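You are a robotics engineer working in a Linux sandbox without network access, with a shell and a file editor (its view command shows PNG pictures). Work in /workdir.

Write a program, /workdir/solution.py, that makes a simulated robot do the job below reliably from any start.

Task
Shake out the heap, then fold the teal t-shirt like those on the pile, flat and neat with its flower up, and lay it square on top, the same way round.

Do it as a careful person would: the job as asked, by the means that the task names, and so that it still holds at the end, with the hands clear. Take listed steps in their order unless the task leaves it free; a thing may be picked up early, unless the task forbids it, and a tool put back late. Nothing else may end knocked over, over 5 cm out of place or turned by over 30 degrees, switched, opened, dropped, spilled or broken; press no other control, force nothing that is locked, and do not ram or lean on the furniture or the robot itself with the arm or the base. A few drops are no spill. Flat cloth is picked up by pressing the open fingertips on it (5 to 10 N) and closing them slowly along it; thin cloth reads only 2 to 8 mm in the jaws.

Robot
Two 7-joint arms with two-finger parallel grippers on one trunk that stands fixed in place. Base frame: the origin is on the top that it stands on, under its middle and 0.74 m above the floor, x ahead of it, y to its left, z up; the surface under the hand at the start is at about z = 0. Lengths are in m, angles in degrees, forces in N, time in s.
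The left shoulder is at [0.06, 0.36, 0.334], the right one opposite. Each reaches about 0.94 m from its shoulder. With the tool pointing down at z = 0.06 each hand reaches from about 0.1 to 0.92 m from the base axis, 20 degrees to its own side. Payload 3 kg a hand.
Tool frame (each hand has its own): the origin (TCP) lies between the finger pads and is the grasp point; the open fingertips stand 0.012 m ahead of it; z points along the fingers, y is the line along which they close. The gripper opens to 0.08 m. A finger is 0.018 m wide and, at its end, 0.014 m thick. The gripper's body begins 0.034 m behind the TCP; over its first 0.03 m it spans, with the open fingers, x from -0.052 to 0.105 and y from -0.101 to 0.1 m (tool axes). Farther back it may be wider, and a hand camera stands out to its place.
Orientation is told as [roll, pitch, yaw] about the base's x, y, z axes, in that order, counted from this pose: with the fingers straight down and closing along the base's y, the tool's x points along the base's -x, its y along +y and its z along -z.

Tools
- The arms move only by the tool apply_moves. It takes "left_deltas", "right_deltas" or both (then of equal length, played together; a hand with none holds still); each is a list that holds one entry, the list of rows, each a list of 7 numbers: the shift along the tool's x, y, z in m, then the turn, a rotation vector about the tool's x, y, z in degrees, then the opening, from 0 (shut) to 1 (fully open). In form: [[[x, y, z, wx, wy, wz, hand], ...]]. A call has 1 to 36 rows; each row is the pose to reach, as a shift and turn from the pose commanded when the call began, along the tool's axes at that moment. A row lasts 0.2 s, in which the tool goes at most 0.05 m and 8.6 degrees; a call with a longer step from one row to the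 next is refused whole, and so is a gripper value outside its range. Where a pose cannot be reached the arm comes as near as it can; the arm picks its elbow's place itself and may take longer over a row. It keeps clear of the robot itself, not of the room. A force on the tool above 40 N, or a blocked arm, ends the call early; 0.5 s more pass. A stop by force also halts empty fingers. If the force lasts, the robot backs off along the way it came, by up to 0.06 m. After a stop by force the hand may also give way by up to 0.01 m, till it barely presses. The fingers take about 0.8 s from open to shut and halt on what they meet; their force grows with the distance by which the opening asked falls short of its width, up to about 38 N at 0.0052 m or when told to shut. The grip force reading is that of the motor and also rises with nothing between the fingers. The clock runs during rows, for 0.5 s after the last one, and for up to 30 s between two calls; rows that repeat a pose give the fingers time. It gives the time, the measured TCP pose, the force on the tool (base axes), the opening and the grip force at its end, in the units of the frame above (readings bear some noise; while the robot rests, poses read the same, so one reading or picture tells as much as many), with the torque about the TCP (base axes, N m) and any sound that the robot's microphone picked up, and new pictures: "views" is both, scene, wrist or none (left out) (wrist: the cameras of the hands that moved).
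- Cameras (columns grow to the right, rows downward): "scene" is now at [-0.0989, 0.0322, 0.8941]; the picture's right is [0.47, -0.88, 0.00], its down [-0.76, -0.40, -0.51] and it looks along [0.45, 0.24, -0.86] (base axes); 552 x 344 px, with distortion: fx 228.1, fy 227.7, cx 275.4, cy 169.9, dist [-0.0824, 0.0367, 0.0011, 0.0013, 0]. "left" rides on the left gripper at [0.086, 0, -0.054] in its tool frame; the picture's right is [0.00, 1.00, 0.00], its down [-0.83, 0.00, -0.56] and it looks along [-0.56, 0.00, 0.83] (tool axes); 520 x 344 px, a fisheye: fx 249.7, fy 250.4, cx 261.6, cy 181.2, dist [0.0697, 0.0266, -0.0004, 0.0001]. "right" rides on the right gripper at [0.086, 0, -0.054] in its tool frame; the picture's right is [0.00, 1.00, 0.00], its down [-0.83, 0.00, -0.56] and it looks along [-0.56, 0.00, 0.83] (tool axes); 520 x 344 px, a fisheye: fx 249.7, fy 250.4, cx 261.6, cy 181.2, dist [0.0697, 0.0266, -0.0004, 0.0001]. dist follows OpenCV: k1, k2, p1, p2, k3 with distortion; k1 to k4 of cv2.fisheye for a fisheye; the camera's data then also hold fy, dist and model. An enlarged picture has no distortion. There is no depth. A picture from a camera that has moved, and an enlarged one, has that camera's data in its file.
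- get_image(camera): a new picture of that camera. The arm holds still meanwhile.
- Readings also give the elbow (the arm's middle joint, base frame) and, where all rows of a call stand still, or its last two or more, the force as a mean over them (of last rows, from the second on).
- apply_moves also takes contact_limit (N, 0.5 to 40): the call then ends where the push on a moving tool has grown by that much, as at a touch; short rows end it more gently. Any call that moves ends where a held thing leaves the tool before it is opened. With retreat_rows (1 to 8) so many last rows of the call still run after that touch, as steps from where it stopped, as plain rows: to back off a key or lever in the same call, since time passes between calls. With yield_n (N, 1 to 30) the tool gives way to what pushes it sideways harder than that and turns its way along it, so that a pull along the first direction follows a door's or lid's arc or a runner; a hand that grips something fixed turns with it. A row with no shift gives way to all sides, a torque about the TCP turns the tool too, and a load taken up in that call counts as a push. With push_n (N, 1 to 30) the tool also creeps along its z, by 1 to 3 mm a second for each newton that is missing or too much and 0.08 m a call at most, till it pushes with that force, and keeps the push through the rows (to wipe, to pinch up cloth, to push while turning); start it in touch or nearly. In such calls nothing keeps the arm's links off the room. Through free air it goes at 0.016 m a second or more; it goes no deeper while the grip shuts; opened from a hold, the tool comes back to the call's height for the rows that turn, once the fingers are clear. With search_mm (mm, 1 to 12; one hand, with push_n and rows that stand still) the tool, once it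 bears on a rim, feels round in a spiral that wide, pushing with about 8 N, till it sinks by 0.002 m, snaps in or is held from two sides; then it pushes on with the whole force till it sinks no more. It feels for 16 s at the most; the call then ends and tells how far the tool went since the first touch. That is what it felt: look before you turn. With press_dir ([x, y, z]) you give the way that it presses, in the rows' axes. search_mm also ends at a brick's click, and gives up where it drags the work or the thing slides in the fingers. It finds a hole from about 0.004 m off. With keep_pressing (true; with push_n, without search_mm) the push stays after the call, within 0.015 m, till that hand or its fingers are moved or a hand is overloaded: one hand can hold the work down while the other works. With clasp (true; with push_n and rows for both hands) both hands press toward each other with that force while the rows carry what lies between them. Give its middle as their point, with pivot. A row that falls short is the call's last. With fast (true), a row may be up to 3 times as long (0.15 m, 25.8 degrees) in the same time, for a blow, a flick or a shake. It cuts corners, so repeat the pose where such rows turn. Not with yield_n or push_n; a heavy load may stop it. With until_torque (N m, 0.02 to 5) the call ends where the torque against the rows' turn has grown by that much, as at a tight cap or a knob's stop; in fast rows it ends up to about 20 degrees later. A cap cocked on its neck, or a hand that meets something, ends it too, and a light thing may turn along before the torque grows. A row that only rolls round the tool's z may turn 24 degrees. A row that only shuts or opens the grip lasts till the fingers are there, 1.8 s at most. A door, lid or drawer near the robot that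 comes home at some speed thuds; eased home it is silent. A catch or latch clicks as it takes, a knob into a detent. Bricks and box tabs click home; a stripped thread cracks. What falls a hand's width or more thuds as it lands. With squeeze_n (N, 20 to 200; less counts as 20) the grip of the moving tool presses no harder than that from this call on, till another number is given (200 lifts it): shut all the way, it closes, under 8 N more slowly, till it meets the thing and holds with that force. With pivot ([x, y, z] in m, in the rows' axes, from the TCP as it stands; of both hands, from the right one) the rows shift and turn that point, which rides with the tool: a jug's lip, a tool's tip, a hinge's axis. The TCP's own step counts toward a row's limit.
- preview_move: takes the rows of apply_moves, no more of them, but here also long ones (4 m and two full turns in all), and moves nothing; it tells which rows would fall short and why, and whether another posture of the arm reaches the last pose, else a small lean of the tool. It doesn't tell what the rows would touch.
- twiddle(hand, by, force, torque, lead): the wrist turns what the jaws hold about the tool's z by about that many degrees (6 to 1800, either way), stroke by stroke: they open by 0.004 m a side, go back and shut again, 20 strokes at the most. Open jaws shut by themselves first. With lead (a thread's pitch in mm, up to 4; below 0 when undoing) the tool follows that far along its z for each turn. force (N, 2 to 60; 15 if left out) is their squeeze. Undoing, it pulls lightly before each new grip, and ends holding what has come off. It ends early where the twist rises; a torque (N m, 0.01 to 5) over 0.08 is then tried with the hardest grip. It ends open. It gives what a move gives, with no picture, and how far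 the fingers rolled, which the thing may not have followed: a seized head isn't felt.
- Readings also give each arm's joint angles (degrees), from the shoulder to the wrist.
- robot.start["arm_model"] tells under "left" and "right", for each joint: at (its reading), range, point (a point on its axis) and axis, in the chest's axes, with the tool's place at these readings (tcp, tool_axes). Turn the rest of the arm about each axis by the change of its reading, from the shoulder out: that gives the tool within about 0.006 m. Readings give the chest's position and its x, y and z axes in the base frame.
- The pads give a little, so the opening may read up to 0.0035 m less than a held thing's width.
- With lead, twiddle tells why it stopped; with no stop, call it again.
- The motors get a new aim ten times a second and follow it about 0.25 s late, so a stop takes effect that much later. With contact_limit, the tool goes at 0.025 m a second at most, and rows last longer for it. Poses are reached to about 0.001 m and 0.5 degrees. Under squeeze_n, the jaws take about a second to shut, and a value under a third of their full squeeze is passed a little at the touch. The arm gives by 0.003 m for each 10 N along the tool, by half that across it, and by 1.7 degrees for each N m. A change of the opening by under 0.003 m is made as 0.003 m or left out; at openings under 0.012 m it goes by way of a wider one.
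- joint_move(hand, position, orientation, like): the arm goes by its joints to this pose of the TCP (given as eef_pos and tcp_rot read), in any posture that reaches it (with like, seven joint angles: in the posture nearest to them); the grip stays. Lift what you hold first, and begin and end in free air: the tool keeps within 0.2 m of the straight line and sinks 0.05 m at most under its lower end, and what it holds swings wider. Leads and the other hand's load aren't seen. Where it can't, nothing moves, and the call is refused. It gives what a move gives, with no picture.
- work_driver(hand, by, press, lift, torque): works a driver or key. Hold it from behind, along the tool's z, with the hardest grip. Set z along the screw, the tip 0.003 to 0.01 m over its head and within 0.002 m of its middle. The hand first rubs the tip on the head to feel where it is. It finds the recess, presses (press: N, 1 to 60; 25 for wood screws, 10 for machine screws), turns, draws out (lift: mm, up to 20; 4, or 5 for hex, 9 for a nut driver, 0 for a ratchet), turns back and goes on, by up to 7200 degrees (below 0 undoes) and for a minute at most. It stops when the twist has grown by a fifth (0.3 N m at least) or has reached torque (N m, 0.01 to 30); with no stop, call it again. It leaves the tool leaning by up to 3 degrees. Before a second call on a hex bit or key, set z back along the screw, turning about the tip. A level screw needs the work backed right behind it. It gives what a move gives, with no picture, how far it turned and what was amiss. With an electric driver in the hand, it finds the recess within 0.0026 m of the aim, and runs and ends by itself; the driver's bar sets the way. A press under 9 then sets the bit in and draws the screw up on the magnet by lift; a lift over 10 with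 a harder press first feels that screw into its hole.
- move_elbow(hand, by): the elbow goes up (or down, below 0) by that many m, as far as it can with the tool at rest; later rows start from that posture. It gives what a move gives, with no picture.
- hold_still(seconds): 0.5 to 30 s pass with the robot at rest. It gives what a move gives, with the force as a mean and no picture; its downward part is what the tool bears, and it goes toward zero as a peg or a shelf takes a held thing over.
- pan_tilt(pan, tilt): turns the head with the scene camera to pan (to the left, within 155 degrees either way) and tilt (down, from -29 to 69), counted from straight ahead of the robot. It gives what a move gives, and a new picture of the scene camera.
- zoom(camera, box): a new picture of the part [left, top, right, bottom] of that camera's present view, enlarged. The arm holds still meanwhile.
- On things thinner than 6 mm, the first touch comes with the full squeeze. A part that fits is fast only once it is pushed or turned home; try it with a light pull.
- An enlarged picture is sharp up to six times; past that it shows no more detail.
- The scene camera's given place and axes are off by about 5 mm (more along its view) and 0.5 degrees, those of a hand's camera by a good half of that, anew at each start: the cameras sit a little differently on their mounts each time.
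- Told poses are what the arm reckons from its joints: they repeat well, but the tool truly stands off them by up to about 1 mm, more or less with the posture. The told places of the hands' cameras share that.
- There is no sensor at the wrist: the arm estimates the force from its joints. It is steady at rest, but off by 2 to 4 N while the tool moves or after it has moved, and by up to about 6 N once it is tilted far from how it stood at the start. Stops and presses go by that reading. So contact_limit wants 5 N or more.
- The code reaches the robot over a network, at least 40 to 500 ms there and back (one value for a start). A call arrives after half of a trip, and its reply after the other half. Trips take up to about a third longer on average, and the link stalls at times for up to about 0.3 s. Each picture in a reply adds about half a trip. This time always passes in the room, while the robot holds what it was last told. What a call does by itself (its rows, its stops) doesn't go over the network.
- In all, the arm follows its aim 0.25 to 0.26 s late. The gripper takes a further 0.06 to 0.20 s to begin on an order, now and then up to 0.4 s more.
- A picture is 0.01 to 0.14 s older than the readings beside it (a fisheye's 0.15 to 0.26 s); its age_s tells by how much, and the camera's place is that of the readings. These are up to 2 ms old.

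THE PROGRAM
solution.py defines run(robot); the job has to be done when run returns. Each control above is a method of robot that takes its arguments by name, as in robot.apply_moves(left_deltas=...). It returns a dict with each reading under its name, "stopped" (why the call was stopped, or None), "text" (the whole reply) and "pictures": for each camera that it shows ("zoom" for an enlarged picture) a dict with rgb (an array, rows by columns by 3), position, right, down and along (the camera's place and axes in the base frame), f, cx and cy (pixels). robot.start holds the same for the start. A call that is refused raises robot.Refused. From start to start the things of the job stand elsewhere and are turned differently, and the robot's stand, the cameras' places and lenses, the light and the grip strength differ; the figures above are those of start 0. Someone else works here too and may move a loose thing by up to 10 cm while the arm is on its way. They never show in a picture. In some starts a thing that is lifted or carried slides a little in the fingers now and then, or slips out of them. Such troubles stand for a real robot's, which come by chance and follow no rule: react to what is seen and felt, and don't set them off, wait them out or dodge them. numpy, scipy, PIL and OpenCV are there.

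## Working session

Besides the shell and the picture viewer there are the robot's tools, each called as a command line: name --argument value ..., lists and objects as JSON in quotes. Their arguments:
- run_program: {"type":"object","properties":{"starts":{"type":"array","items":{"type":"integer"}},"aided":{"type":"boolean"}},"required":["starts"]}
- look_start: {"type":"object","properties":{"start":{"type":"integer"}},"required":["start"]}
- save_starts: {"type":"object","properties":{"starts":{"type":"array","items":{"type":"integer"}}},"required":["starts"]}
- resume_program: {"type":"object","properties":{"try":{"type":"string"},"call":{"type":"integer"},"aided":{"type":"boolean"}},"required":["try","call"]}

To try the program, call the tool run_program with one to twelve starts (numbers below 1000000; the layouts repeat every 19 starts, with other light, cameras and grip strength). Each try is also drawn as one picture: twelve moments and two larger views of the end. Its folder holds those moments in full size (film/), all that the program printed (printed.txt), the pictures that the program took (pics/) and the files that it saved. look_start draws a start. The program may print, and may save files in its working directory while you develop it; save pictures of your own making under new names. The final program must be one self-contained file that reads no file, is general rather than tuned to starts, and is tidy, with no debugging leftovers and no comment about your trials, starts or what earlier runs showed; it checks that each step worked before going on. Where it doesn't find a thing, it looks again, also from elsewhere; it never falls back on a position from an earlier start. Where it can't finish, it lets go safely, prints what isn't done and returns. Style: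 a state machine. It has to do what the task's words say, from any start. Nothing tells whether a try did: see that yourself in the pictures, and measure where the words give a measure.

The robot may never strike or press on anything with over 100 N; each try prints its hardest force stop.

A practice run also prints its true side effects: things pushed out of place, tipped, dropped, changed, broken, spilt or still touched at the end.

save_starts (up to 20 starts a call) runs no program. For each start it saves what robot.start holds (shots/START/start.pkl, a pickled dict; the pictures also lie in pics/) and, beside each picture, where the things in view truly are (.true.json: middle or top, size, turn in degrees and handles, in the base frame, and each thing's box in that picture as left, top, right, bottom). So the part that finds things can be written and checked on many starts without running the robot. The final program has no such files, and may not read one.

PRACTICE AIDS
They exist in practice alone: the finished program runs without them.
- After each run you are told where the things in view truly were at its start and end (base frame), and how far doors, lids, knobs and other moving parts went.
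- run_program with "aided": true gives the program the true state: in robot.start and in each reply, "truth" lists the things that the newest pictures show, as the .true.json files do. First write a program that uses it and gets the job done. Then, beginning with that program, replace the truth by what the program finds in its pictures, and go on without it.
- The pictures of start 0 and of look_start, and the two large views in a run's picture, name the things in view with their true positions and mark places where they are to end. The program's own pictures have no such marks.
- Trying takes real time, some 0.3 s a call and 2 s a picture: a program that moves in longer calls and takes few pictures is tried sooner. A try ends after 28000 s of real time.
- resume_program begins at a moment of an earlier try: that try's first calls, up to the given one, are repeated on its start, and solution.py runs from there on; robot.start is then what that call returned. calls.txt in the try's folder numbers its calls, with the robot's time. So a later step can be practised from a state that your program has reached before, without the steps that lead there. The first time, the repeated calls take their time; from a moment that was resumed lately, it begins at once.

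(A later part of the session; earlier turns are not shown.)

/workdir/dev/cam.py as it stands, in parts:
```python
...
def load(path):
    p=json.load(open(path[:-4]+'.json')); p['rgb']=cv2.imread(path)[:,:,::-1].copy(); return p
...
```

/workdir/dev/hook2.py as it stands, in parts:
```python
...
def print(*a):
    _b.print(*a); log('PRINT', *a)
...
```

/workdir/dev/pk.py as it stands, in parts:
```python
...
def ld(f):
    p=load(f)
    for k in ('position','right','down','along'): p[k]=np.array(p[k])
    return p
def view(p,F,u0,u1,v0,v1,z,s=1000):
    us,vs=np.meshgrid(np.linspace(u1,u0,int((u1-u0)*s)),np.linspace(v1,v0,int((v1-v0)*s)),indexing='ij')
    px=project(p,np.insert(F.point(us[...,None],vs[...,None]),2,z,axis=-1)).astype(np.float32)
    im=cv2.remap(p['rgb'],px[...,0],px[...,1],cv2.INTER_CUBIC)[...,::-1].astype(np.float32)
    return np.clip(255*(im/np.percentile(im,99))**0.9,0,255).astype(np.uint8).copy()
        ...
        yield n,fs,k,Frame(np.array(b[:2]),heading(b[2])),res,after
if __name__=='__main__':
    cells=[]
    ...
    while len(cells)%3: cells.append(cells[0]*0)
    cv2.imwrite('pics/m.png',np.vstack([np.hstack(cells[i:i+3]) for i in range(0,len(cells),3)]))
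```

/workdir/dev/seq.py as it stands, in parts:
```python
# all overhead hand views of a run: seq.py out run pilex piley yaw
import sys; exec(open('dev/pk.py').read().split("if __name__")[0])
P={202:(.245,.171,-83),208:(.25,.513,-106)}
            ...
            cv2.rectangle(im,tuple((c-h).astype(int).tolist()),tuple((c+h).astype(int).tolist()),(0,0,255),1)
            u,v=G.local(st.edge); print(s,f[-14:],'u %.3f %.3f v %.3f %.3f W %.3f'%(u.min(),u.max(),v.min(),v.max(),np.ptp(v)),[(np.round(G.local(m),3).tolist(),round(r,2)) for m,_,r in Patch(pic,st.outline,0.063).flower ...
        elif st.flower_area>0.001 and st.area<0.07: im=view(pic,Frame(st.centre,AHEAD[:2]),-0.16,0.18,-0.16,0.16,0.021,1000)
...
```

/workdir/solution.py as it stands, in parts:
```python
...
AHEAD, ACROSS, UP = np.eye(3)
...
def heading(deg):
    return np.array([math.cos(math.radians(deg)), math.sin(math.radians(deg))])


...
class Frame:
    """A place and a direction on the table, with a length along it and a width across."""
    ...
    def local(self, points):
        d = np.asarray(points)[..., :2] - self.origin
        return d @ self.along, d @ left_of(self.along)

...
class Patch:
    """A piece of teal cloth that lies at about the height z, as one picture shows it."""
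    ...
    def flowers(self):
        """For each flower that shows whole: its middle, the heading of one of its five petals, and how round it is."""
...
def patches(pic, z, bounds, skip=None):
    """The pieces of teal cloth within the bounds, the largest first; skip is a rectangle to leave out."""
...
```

run_program --starts '[212,213,214,215,216,217,218,219,220,221,222,223]'

```text
start 212: the program ran to its end; ended at 285 s after 121 calls; force stops 0; side effects: none; picture: runs/049_start212/film.png
truly, at the start (base frame, m): teal t-shirt middle [0.206, 0.091, 0.032], its own corners (two of the hem, then the upper outer ends) [[0.285, 0.095, 0.001], [0.213, 0.086, 0.001], [0.157, 0.189, 0.001], [0.261, 0.014, 0.001]], the middle of its top edge [0.122, 0.113, 0.005], 21% lying open; purple cloth middle [0.518, 0.683, 0.016], its own corners [[0.483, 0.795, 0.001], [0.429, 0.661, 0.013], [0.491, 0.526, 0.022], [0.628, 0.707, 0.001]], 37% lying open; folded teal t-shirt middle [0.182, 0.556, 0.031], turned -100.0 degrees; folded teal t-shirt middle [0.192, 0.553, 0.01], turned -102.0 degrees
truly, at the end (base frame, m): teal t-shirt middle [0.186, 0.55, 0.055], its own corners (two of the hem, then the upper outer ends) [[0.265, 0.556, 0.05], [0.265, 0.494, 0.05], [0.192, 0.517, 0.056], [0.224, 0.605, 0.054]], the middle of its top edge [0.295, 0.523, 0.039], 26% lying open
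truly, parts that move: window handle turns from 0 (shut) to 90 (open) degrees: 0 at the start, 0 to 0 on the way, 0 at the end
The shirt lies folded on the pile.

start 213: the program ran to its end; ended at 328 s after 149 calls; force stops 0; side effects: none; picture: runs/049_start213/film.png
truly, at the start (base frame, m): teal t-shirt middle [0.109, 0.113, 0.035], its own corners (two of the hem, then the upper outer ends) [[0.116, 0.157, 0.001], [0.136, 0.107, 0.002], [0.119, -0.002, 0.001], [0.051, 0.153, 0.001]], the middle of its top edge [0.108, 0.083, 0.056], 18% lying open; purple cloth middle [0.417, 0.684, 0.016], its own corners [[0.383, 0.796, 0.001], [0.329, 0.661, 0.013], [0.391, 0.526, 0.022], [0.528, 0.707, 0.001]], 37% lying open; folded teal t-shirt middle [0.12, 0.566, 0.031], turned -100.0 degrees; folded teal t-shirt middle [0.13, 0.563, 0.01], turned -102.0 degrees
truly, at the end (base frame, m): teal t-shirt middle [0.117, 0.559, 0.056], its own corners (two of the hem, then the upper outer ends) [[0.198, 0.543, 0.052], [0.172, 0.526, 0.056], [0.146, 0.483, 0.057], [0.136, 0.599, 0.051]], the middle of its top edge [0.231, 0.543, 0.042], 26% lying open; window handle middle [0.679, -0.093, 0.587], turned to 0.0 degrees (shut 0.0, open 90.0)
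truly, parts that move: window handle turns from 0 (shut) to 90 (open) degrees: 0 at the start, 0 to 0 on the way, 0 at the end
The shirt lies folded on the pile.

start 214: the program ran to its end; ended at 293 s after 131 calls; force stops 0; side effects: none; picture: runs/049_start214/film.png
truly, at the start (base frame, m): teal t-shirt middle [0.209, 0.087, 0.035], its own corners (two of the hem, then the upper outer ends) [[0.202, 0.043, 0.001], [0.182, 0.093, 0.002], [0.199, 0.203, 0.001], [0.267, 0.047, 0.001]], the middle of its top edge [0.21, 0.117, 0.056], 18% lying open; purple cloth middle [0.517, 0.684, 0.016], its own corners [[0.483, 0.796, 0.001], [0.429, 0.661, 0.013], [0.491, 0.526, 0.022], [0.628, 0.707, 0.001]], 37% lying open; folded teal t-shirt middle [0.259, 0.552, 0.031], turned -75.0 degrees; folded teal t-shirt middle [0.268, 0.564, 0.01], turned -77.0 degrees
truly, at the end (base frame, m): teal t-shirt middle [0.26, 0.553, 0.054], its own corners (two of the hem, then the upper outer ends) [[0.346, 0.594, 0.051], [0.354, 0.546, 0.051], [0.27, 0.459, 0.058], [0.255, 0.619, 0.051]], the middle of its top edge [0.364, 0.579, 0.045], 27% lying open; folded teal t-shirt middle [0.259, 0.552, 0.031], turned -75.0 degrees; folded teal t-shirt middle [0.268, 0.564, 0.01], turned -77.0 degrees
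truly, parts that move: window handle turns from 0 (shut) to 90 (open) degrees: 0 at the start, 0 to 0 on the way, 0 at the end
The shirt lies folded on the pile.

start 215: the program ran to its end; ended at 807 s after 386 calls; force stops 0; side effects: none; picture: runs/049_start215/film.png
truly, at the start (base frame, m): teal t-shirt middle [0.212, -0.191, 0.032], its own corners (two of the hem, then the upper outer ends) [[0.133, -0.195, 0.001], [0.205, -0.186, 0.001], [0.261, -0.289, 0.001], [0.157, -0.114, 0.001]], the middle of its top edge [0.296, -0.213, 0.005], 20% lying open
truly, at the end (base frame, m): teal t-shirt middle [0.467, -0.149, 0.005], its own corners (two of the hem, then the upper outer ends) [[0.688, 0.014, 0.002], [0.693, -0.279, 0.007], [0.335, -0.328, 0.005], [0.371, 0.003, 0.001]], the middle of its top edge [0.271, -0.161, 0.002], 91% lying open; purple cloth middle [0.518, 0.383, 0.016], its own corners [[0.483, 0.495, 0.001], [0.429, 0.361, 0.013], [0.491, 0.226, 0.022], [0.628, 0.407, 0.001]], 37% lying open; folded teal t-shirt middle [0.205, 0.169, 0.031], turned -98.0 degrees; folded teal t-shirt middle [0.215, 0.165, 0.01], turned -101.0 degrees; window handle middle [0.779, -0.394, 0.587], turned to 0.0 degrees (shut 0.0, open 90.0)
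truly, parts that move: window handle turns from 0 (shut) to 90 (open) degrees: 0 at the start, 0 to 0 on the way, 0 at the end
check_packet: the packet is not of the pile's width
check_stack: the packet does not lie smooth and square on the pile
Not done: the shirt does not lie folded on the pile.

start 216: the program ran to its end; ended at 796 s after 347 calls; force stops 0; side effects: none; picture: runs/049_start216/film.png
truly, at the start (base frame, m): teal t-shirt middle [0.212, -0.191, 0.032], its own corners (two of the hem, then the upper outer ends) [[0.133, -0.195, 0.001], [0.205, -0.186, 0.001], [0.262, -0.289, 0.001], [0.157, -0.114, 0.001]], the middle of its top edge [0.296, -0.213, 0.005], 20% lying open
truly, at the end (base frame, m): teal t-shirt middle [0.474, -0.152, 0.006], its own corners (two of the hem, then the upper outer ends) [[0.692, -0.032, 0.002], [0.693, -0.219, 0.027], [0.399, -0.172, 0.025], [0.376, 0.001, 0.002]], the middle of its top edge [0.283, -0.178, 0.005], 66% lying open; purple cloth middle [0.517, 0.384, 0.016], its own corners [[0.483, 0.496, 0.001], [0.429, 0.361, 0.013], [0.491, 0.226, 0.022], [0.628, 0.407, 0.001]], 37% lying open; folded teal t-shirt middle [0.209, 0.153, 0.031], turned -69.0 degrees; folded teal t-shirt middle [0.221, 0.162, 0.01], turned -74.0 degrees
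truly, parts that move: window handle turns from 0 (shut) to 90 (open) degrees: 0 at the start, 0 to 0 on the way, 0 at the end
check_stack: the packet does not lie smooth and square on the pile
fold_side: a side fold is not straight
Not done: the shirt does not lie folded on the pile.

start 217: the program ran to its end; ended at 535 s after 237 calls; force stops 0; side effects: none; picture: runs/049_start217/film.png
truly, at the start (base frame, m): teal t-shirt middle [0.106, 0.091, 0.032], its own corners (two of the hem, then the upper outer ends) [[0.185, 0.095, 0.001], [0.113, 0.086, 0.001], [0.057, 0.189, 0.001], [0.161, 0.014, 0.001]], the middle of its top edge [0.022, 0.113, 0.005], 21% lying open; purple cloth middle [0.417, 0.684, 0.016], its own corners [[0.383, 0.796, 0.001], [0.329, 0.661, 0.013], [0.391, 0.526, 0.022], [0.528, 0.707, 0.001]], 37% lying open; folded teal t-shirt middle [0.181, 0.567, 0.031], turned -86.0 degrees; folded teal t-shirt middle [0.193, 0.573, 0.01], turned -89.0 degrees
truly, at the end (base frame, m): teal t-shirt middle [0.18, 0.57, 0.055], its own corners (two of the hem, then the upper outer ends) [[0.241, 0.611, 0.05], [0.27, 0.565, 0.054], [0.217, 0.598, 0.065], [0.246, 0.62, 0.053]], the middle of its top edge [0.29, 0.569, 0.043], 27% lying open; window handle middle [0.679, -0.093, 0.587], turned to 0.0 degrees (shut 0.0, open 90.0)
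truly, parts that move: window handle turns from 0 (shut) to 90 (open) degrees: 0 at the start, 0 to 0 on the way, 0 at the end
fold_side: a hand did not get to its place
The shirt lies folded on the pile.

start 218: the program ran to its end; ended at 796 s after 330 calls; force stops 0; side effects: none; picture: runs/049_start218/film.png
truly, at the start (base frame, m): teal t-shirt middle [0.212, -0.191, 0.032], its own corners (two of the hem, then the upper outer ends) [[0.133, -0.195, 0.001], [0.205, -0.186, 0.001], [0.262, -0.289, 0.001], [0.157, -0.114, 0.001]], the middle of its top edge [0.296, -0.213, 0.005], 20% lying open
truly, at the end (base frame, m): teal t-shirt middle [0.413, -0.098, 0.034], its own corners (two of the hem, then the upper outer ends) [[0.395, -0.119, 0.001], [0.458, -0.056, 0.004], [0.334, -0.102, 0.012], [0.447, -0.175, 0.036]], the middle of its top edge [0.395, -0.112, 0.081], 18% lying open; purple cloth middle [0.517, 0.384, 0.016], its own corners [[0.483, 0.496, 0.001], [0.429, 0.361, 0.013], [0.491, 0.226, 0.022], [0.628, 0.407, 0.001]], 37% lying open; folded teal t-shirt middle [0.245, 0.2, 0.031], turned -106.0 degrees; folded teal t-shirt middle [0.255, 0.201, 0.01], turned -108.0 degrees; window handle middle [0.779, -0.393, 0.587], turned to 0.0 degrees (shut 0.0, open 90.0)
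truly, parts that move: window handle turns from 0 (shut) to 90 (open) degrees: 0 at the start, 0 to 0 on the way, 0 at the end
check_packet: the packet is not square or not of the pile's length
check_packet: the packet is not square or not of the pile's length
Not done: the shirt does not lie folded on the pile.

start 219: the program ran to its end; ended at 802 s after 338 calls; force stops 0; side effects: none; picture: runs/049_start219/film.png
truly, at the start (base frame, m): teal t-shirt middle [0.209, -0.187, 0.035], its own corners (two of the hem, then the upper outer ends) [[0.216, -0.143, 0.001], [0.236, -0.193, 0.002], [0.219, -0.302, 0.001], [0.151, -0.147, 0.001]], the middle of its top edge [0.208, -0.216, 0.056], 18% lying open; folded teal t-shirt middle [0.223, 0.153, 0.031], turned -111.0 degrees
truly, at the end (base frame, m): teal t-shirt middle [0.457, -0.175, 0.031], its own corners (two of the hem, then the upper outer ends) [[0.44, -0.18, 0.001], [0.47, -0.25, 0.001], [0.519, -0.221, 0.001], [0.495, -0.129, 0.049]], the middle of its top edge [0.493, -0.089, 0.002], 20% lying open; purple cloth middle [0.517, 0.384, 0.016], its own corners [[0.483, 0.496, 0.001], [0.429, 0.361, 0.013], [0.491, 0.226, 0.022], [0.628, 0.407, 0.001]], 37% lying open; folded teal t-shirt middle [0.223, 0.154, 0.031], turned -111.0 degrees; folded teal t-shirt middle [0.233, 0.157, 0.01], turned -114.0 degrees
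truly, parts that move: window handle turns from 0 (shut) to 90 (open) degrees: 0 at the start, 0 to 0 on the way, 0 at the end
check_packet: the top of the packet does not lie smooth and straight
check_stack: the packet does not lie smooth and square on the pile
Not done: the shirt does not lie folded on the pile.

start 220: the program ran to its end; ended at 281 s after 132 calls; force stops 0; side effects: none; picture: runs/049_start220/film.png
truly, at the start (base frame, m): teal t-shirt middle [0.212, 0.109, 0.032], its own corners (two of the hem, then the upper outer ends) [[0.133, 0.105, 0.001], [0.205, 0.114, 0.001], [0.261, 0.011, 0.001], [0.157, 0.186, 0.001]], the middle of its top edge [0.296, 0.087, 0.005], 20% lying open; folded teal t-shirt middle [0.248, 0.52, 0.031], turned -97.0 degrees; folded teal t-shirt middle [0.258, 0.516, 0.01], turned -99.0 degrees; purple cloth middle [0.518, 0.683, 0.016], its own corners [[0.483, 0.795, 0.001], [0.429, 0.661, 0.013], [0.491, 0.526, 0.022], [0.628, 0.707, 0.001]], 37% lying open
truly, at the end (base frame, m): teal t-shirt middle [0.25, 0.514, 0.055], its own corners (two of the hem, then the upper outer ends) [[0.339, 0.516, 0.051], [0.314, 0.448, 0.053], [0.273, 0.48, 0.055], [0.274, 0.587, 0.054]], the middle of its top edge [0.353, 0.491, 0.043], 26% lying open; folded teal t-shirt middle [0.248, 0.52, 0.031], turned -97.0 degrees; folded teal t-shirt middle [0.258, 0.516, 0.01], turned -99.0 degrees
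truly, parts that move: window handle turns from 0 (shut) to 90 (open) degrees: 0 at the start, 0 to 0 on the way, 0 at the end
The shirt lies folded on the pile.

start 221: the program ran to its end; ended at 612 s after 252 calls; force stops 1, the hardest at 40 N; side effects: none; picture: runs/049_start221/film.png
truly, at the start (base frame, m): teal t-shirt middle [0.209, -0.187, 0.035], its own corners (two of the hem, then the upper outer ends) [[0.216, -0.143, 0.001], [0.236, -0.193, 0.002], [0.219, -0.302, 0.001], [0.151, -0.147, 0.001]], the middle of its top edge [0.208, -0.216, 0.056], 18% lying open
truly, at the end (base frame, m): teal t-shirt middle [0.234, 0.179, 0.054], its own corners (two of the hem, then the upper outer ends) [[0.301, 0.217, 0.05], [0.321, 0.145, 0.05], [0.259, 0.198, 0.048], [0.267, 0.244, 0.052]], the middle of its top edge [0.353, 0.184, 0.05], 28% lying open; purple cloth middle [0.517, 0.384, 0.016], its own corners [[0.483, 0.496, 0.001], [0.429, 0.361, 0.013], [0.491, 0.226, 0.022], [0.628, 0.407, 0.001]], 37% lying open; folded teal t-shirt middle [0.247, 0.172, 0.031], turned -84.0 degrees; folded teal t-shirt middle [0.258, 0.178, 0.01], turned -87.0 degrees; window handle middle [0.779, -0.393, 0.587], turned to 0.0 degrees (shut 0.0, open 90.0)
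truly, parts that move: window handle turns from 0 (shut) to 90 (open) degrees: 0 at the start, 0 to 0 on the way, 0 at the end
fold_side: a move was stopped (stopped in row 3 (right hand): the force on the tool passed its limit at 40 N (the readings are from after the stop); the commanded pose is now the measured one)
The shirt lies folded on the pile.

start 222: the program ran to its end; ended at 331 s after 145 calls; force stops 0; side effects: none; picture: runs/049_start222/film.png
truly, at the start (base frame, m): teal t-shirt middle [0.212, 0.109, 0.032], its own corners (two of the hem, then the upper outer ends) [[0.133, 0.105, 0.001], [0.205, 0.114, 0.001], [0.261, 0.011, 0.001], [0.157, 0.186, 0.001]], the middle of its top edge [0.296, 0.087, 0.005], 20% lying open; purple cloth middle [0.517, 0.684, 0.016], its own corners [[0.483, 0.796, 0.001], [0.429, 0.661, 0.013], [0.491, 0.526, 0.022], [0.628, 0.707, 0.001]], 37% lying open; folded teal t-shirt middle [0.183, 0.562, 0.031], turned -95.0 degrees; folded teal t-shirt middle [0.193, 0.56, 0.01], turned -98.0 degrees
truly, at the end (base frame, m): teal t-shirt middle [0.178, 0.569, 0.055], its own corners (two of the hem, then the upper outer ends) [[0.254, 0.572, 0.05], [0.26, 0.522, 0.05], [0.203, 0.579, 0.059], [0.222, 0.59, 0.05]], the middle of its top edge [0.293, 0.55, 0.043], 27% lying open
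truly, parts that move: window handle turns from 0 (shut) to 90 (open) degrees: 0 at the start, 0 to 0 on the way, 0 at the end
The shirt lies folded on the pile.

start 223: the program ran to its end; ended at 407 s after 161 calls; force stops 0; side effects: none; picture: runs/049_start223/film.png
truly, at the start (base frame, m): teal t-shirt middle [0.209, -0.187, 0.035], its own corners (two of the hem, then the upper outer ends) [[0.216, -0.143, 0.001], [0.236, -0.193, 0.002], [0.219, -0.302, 0.001], [0.151, -0.147, 0.001]], the middle of its top edge [0.208, -0.216, 0.056], 18% lying open
truly, at the end (base frame, m): teal t-shirt middle [0.23, 0.155, 0.056], its own corners (two of the hem, then the upper outer ends) [[0.32, 0.144, 0.057], [0.284, 0.11, 0.055], [0.25, 0.153, 0.046], [0.258, 0.239, 0.047]], the middle of its top edge [0.343, 0.175, 0.057], 26% lying open; purple cloth middle [0.517, 0.384, 0.016], its own corners [[0.483, 0.496, 0.001], [0.429, 0.361, 0.013], [0.491, 0.226, 0.022], [0.628, 0.407, 0.001]], 37% lying open; folded teal t-shirt middle [0.238, 0.146, 0.031], turned -91.0 degrees; folded teal t-shirt middle [0.248, 0.148, 0.01], turned -94.0 degrees; window handle middle [0.779, -0.393, 0.587], turned to 0.0 degrees (shut 0.0, open 90.0)
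truly, parts that move: window handle turns from 0 (shut) to 90 (open) degrees: 0 at the start, 0 to 0 on the way, 0 at the end
The shirt lies folded on the pile.
```

```bash
cd /workdir; cp solution.py dev/ran_049.txt; cp dev/final_3000.txt solution.py; diff solution.py dev/ran_049.txt
cat > /tmp/fin.py <<'E'
import sys; exec(open('dev/pk.py').read().split("if __name__")[0])
P={212:(.182,.556,-100),213:(.12,.566,-100),214:(.259,.552,-75),217:(.181,.567,-86),220:(.248,.52,-97),221:(.247,.172,-84),222:(.183,.562,-95),223:(.238,.146,-91),215:(.205,.169,-98),216:(.209,.153,-70),219:(.223,.154,-111)}
ims=[]
for s,(x,y,a) in P.items():
    G=Frame(np.array([x,y]),heading(a+90)); pick=None
    for f in [f for f in sorted(glob.glob(f'runs/049_start{s}/pics/*.png')) if 'scene' not in f and 'zoom' not in f][::-1]:
        j=json.load(open(f[:-4]+'.json')); p=np.array(j['position'])
        if not(0.38<p[2]<0.5 and j['along'][2]<-0.75 and np.linalg.norm(p[:2]-G.origin)<0.1): continue
        pic=ld(f); st=min(patches(pic,0.052,Frame(np.array([-0.12,0.05]),AHEAD[:2],0.8,1.6)),key=lambda q:np.linalg.norm(q.centre-G.origin)); u,v=G.local(st.edge)
        if np.ptp(u)>0.212 or np.ptp(v)>0.18: break
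    im=view(pic,G,-0.16,0.16,-0.15,0.15,0.052,1400); c=np.array([210,224]); h=np.array([0.189,0.229])*700
    cv2.rectangle(im,tuple((c-h).astype(int).tolist()),tuple((c+h).astype(int).tolist()),(0,0,255),1)
    print(s,f[-14:],'u %.3f %.3f v %.3f %.3f W %.3f'%(u.min(),u.max(),v.min(),v.max(),np.ptp(v)),[(np.round(G.local(m),3).tolist(),round(r,2)) for m,_,r in Patch(pic,st.outline,0.063).flowers()])
    cv2.putText(im,str(s),(3,20),0,.7,(0,0,255),2); ims.append(im)
ims.append(ims[0]*0)
cv2.imwrite('pics/m.png',np.vstack([np.hstack(ims[i:i+4]) for i in range(0,len(ims),4)]))
E
timeout 60 python3 /tmp/fin.py; grep -n "#" solution.py | grep -v -- "-----" | head; grep -niE "start [0-9]|trial|earlier run|debug|truth" solution.py; python3 -c "import ast;ast.parse(open('solution.py').read());print('ok')"
```

```text
850c850
< PATIENCE = 3000.0
---
> PATIENCE = 780.0
212 s/150_left.png u -0.104 0.129 v -0.106 0.089 W 0.194 [([-0.015, -0.013], 0.94)]
213 s/183_left.png u -0.105 0.117 v -0.096 0.087 W 0.184 [([-0.02, 0.003], 0.97)]
214 s/160_left.png u -0.103 0.125 v -0.093 0.100 W 0.193 [([-0.026, 0.005], 0.93)]
217 s/277_left.png u -0.108 0.121 v -0.091 0.102 W 0.193 [([-0.026, -0.008], 0.92)]
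220 s/162_left.png u -0.104 0.120 v -0.099 0.093 W 0.192 [([-0.022, -0.004], 0.99)]
221 /294_right.png u -0.116 0.117 v -0.087 0.103 W 0.191 [([-0.029, -0.004], 0.96)]
222 s/177_left.png u -0.111 0.121 v -0.090 0.103 W 0.193 [([-0.028, -0.007], 0.91)]
223 /197_right.png u -0.112 0.108 v -0.084 0.104 W 0.188 [([-0.033, 0.023], 0.99)]
215 /334_right.png u -0.110 0.119 v -0.080 0.104 W 0.184 [([-0.029, 0.014], 0.84)]
216 /203_right.png u -0.104 0.129 v -0.108 0.104 W 0.212 [([-0.012, -0.011], 0.97)]
219 /357_right.png u -0.105 0.113 v -0.099 0.108 W 0.207 [([-0.028, -0.004], 0.94)]
452:# Balls round an upright arm: link, then ahead of its base, toward the other arm, up, and radius.
ok
```

View /workdir/pics/m.png

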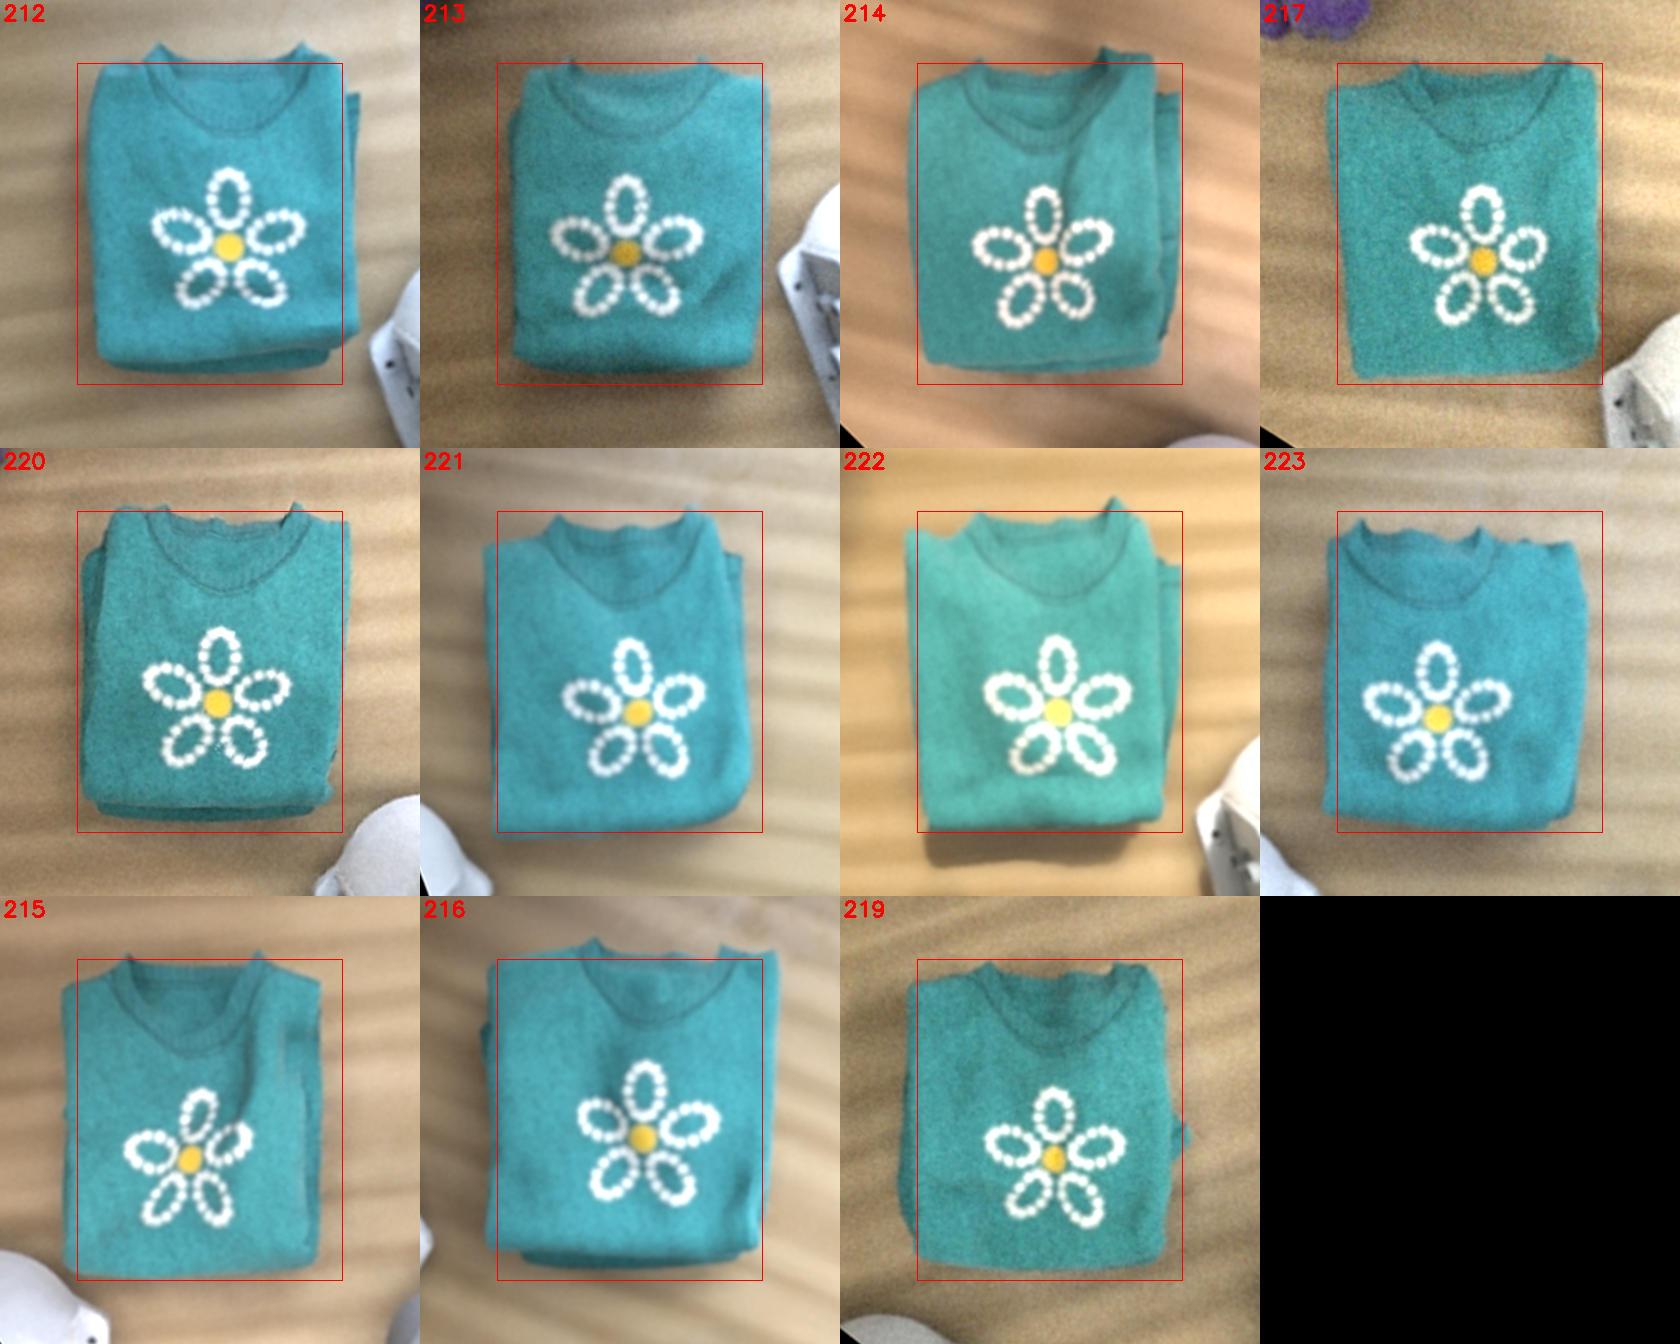

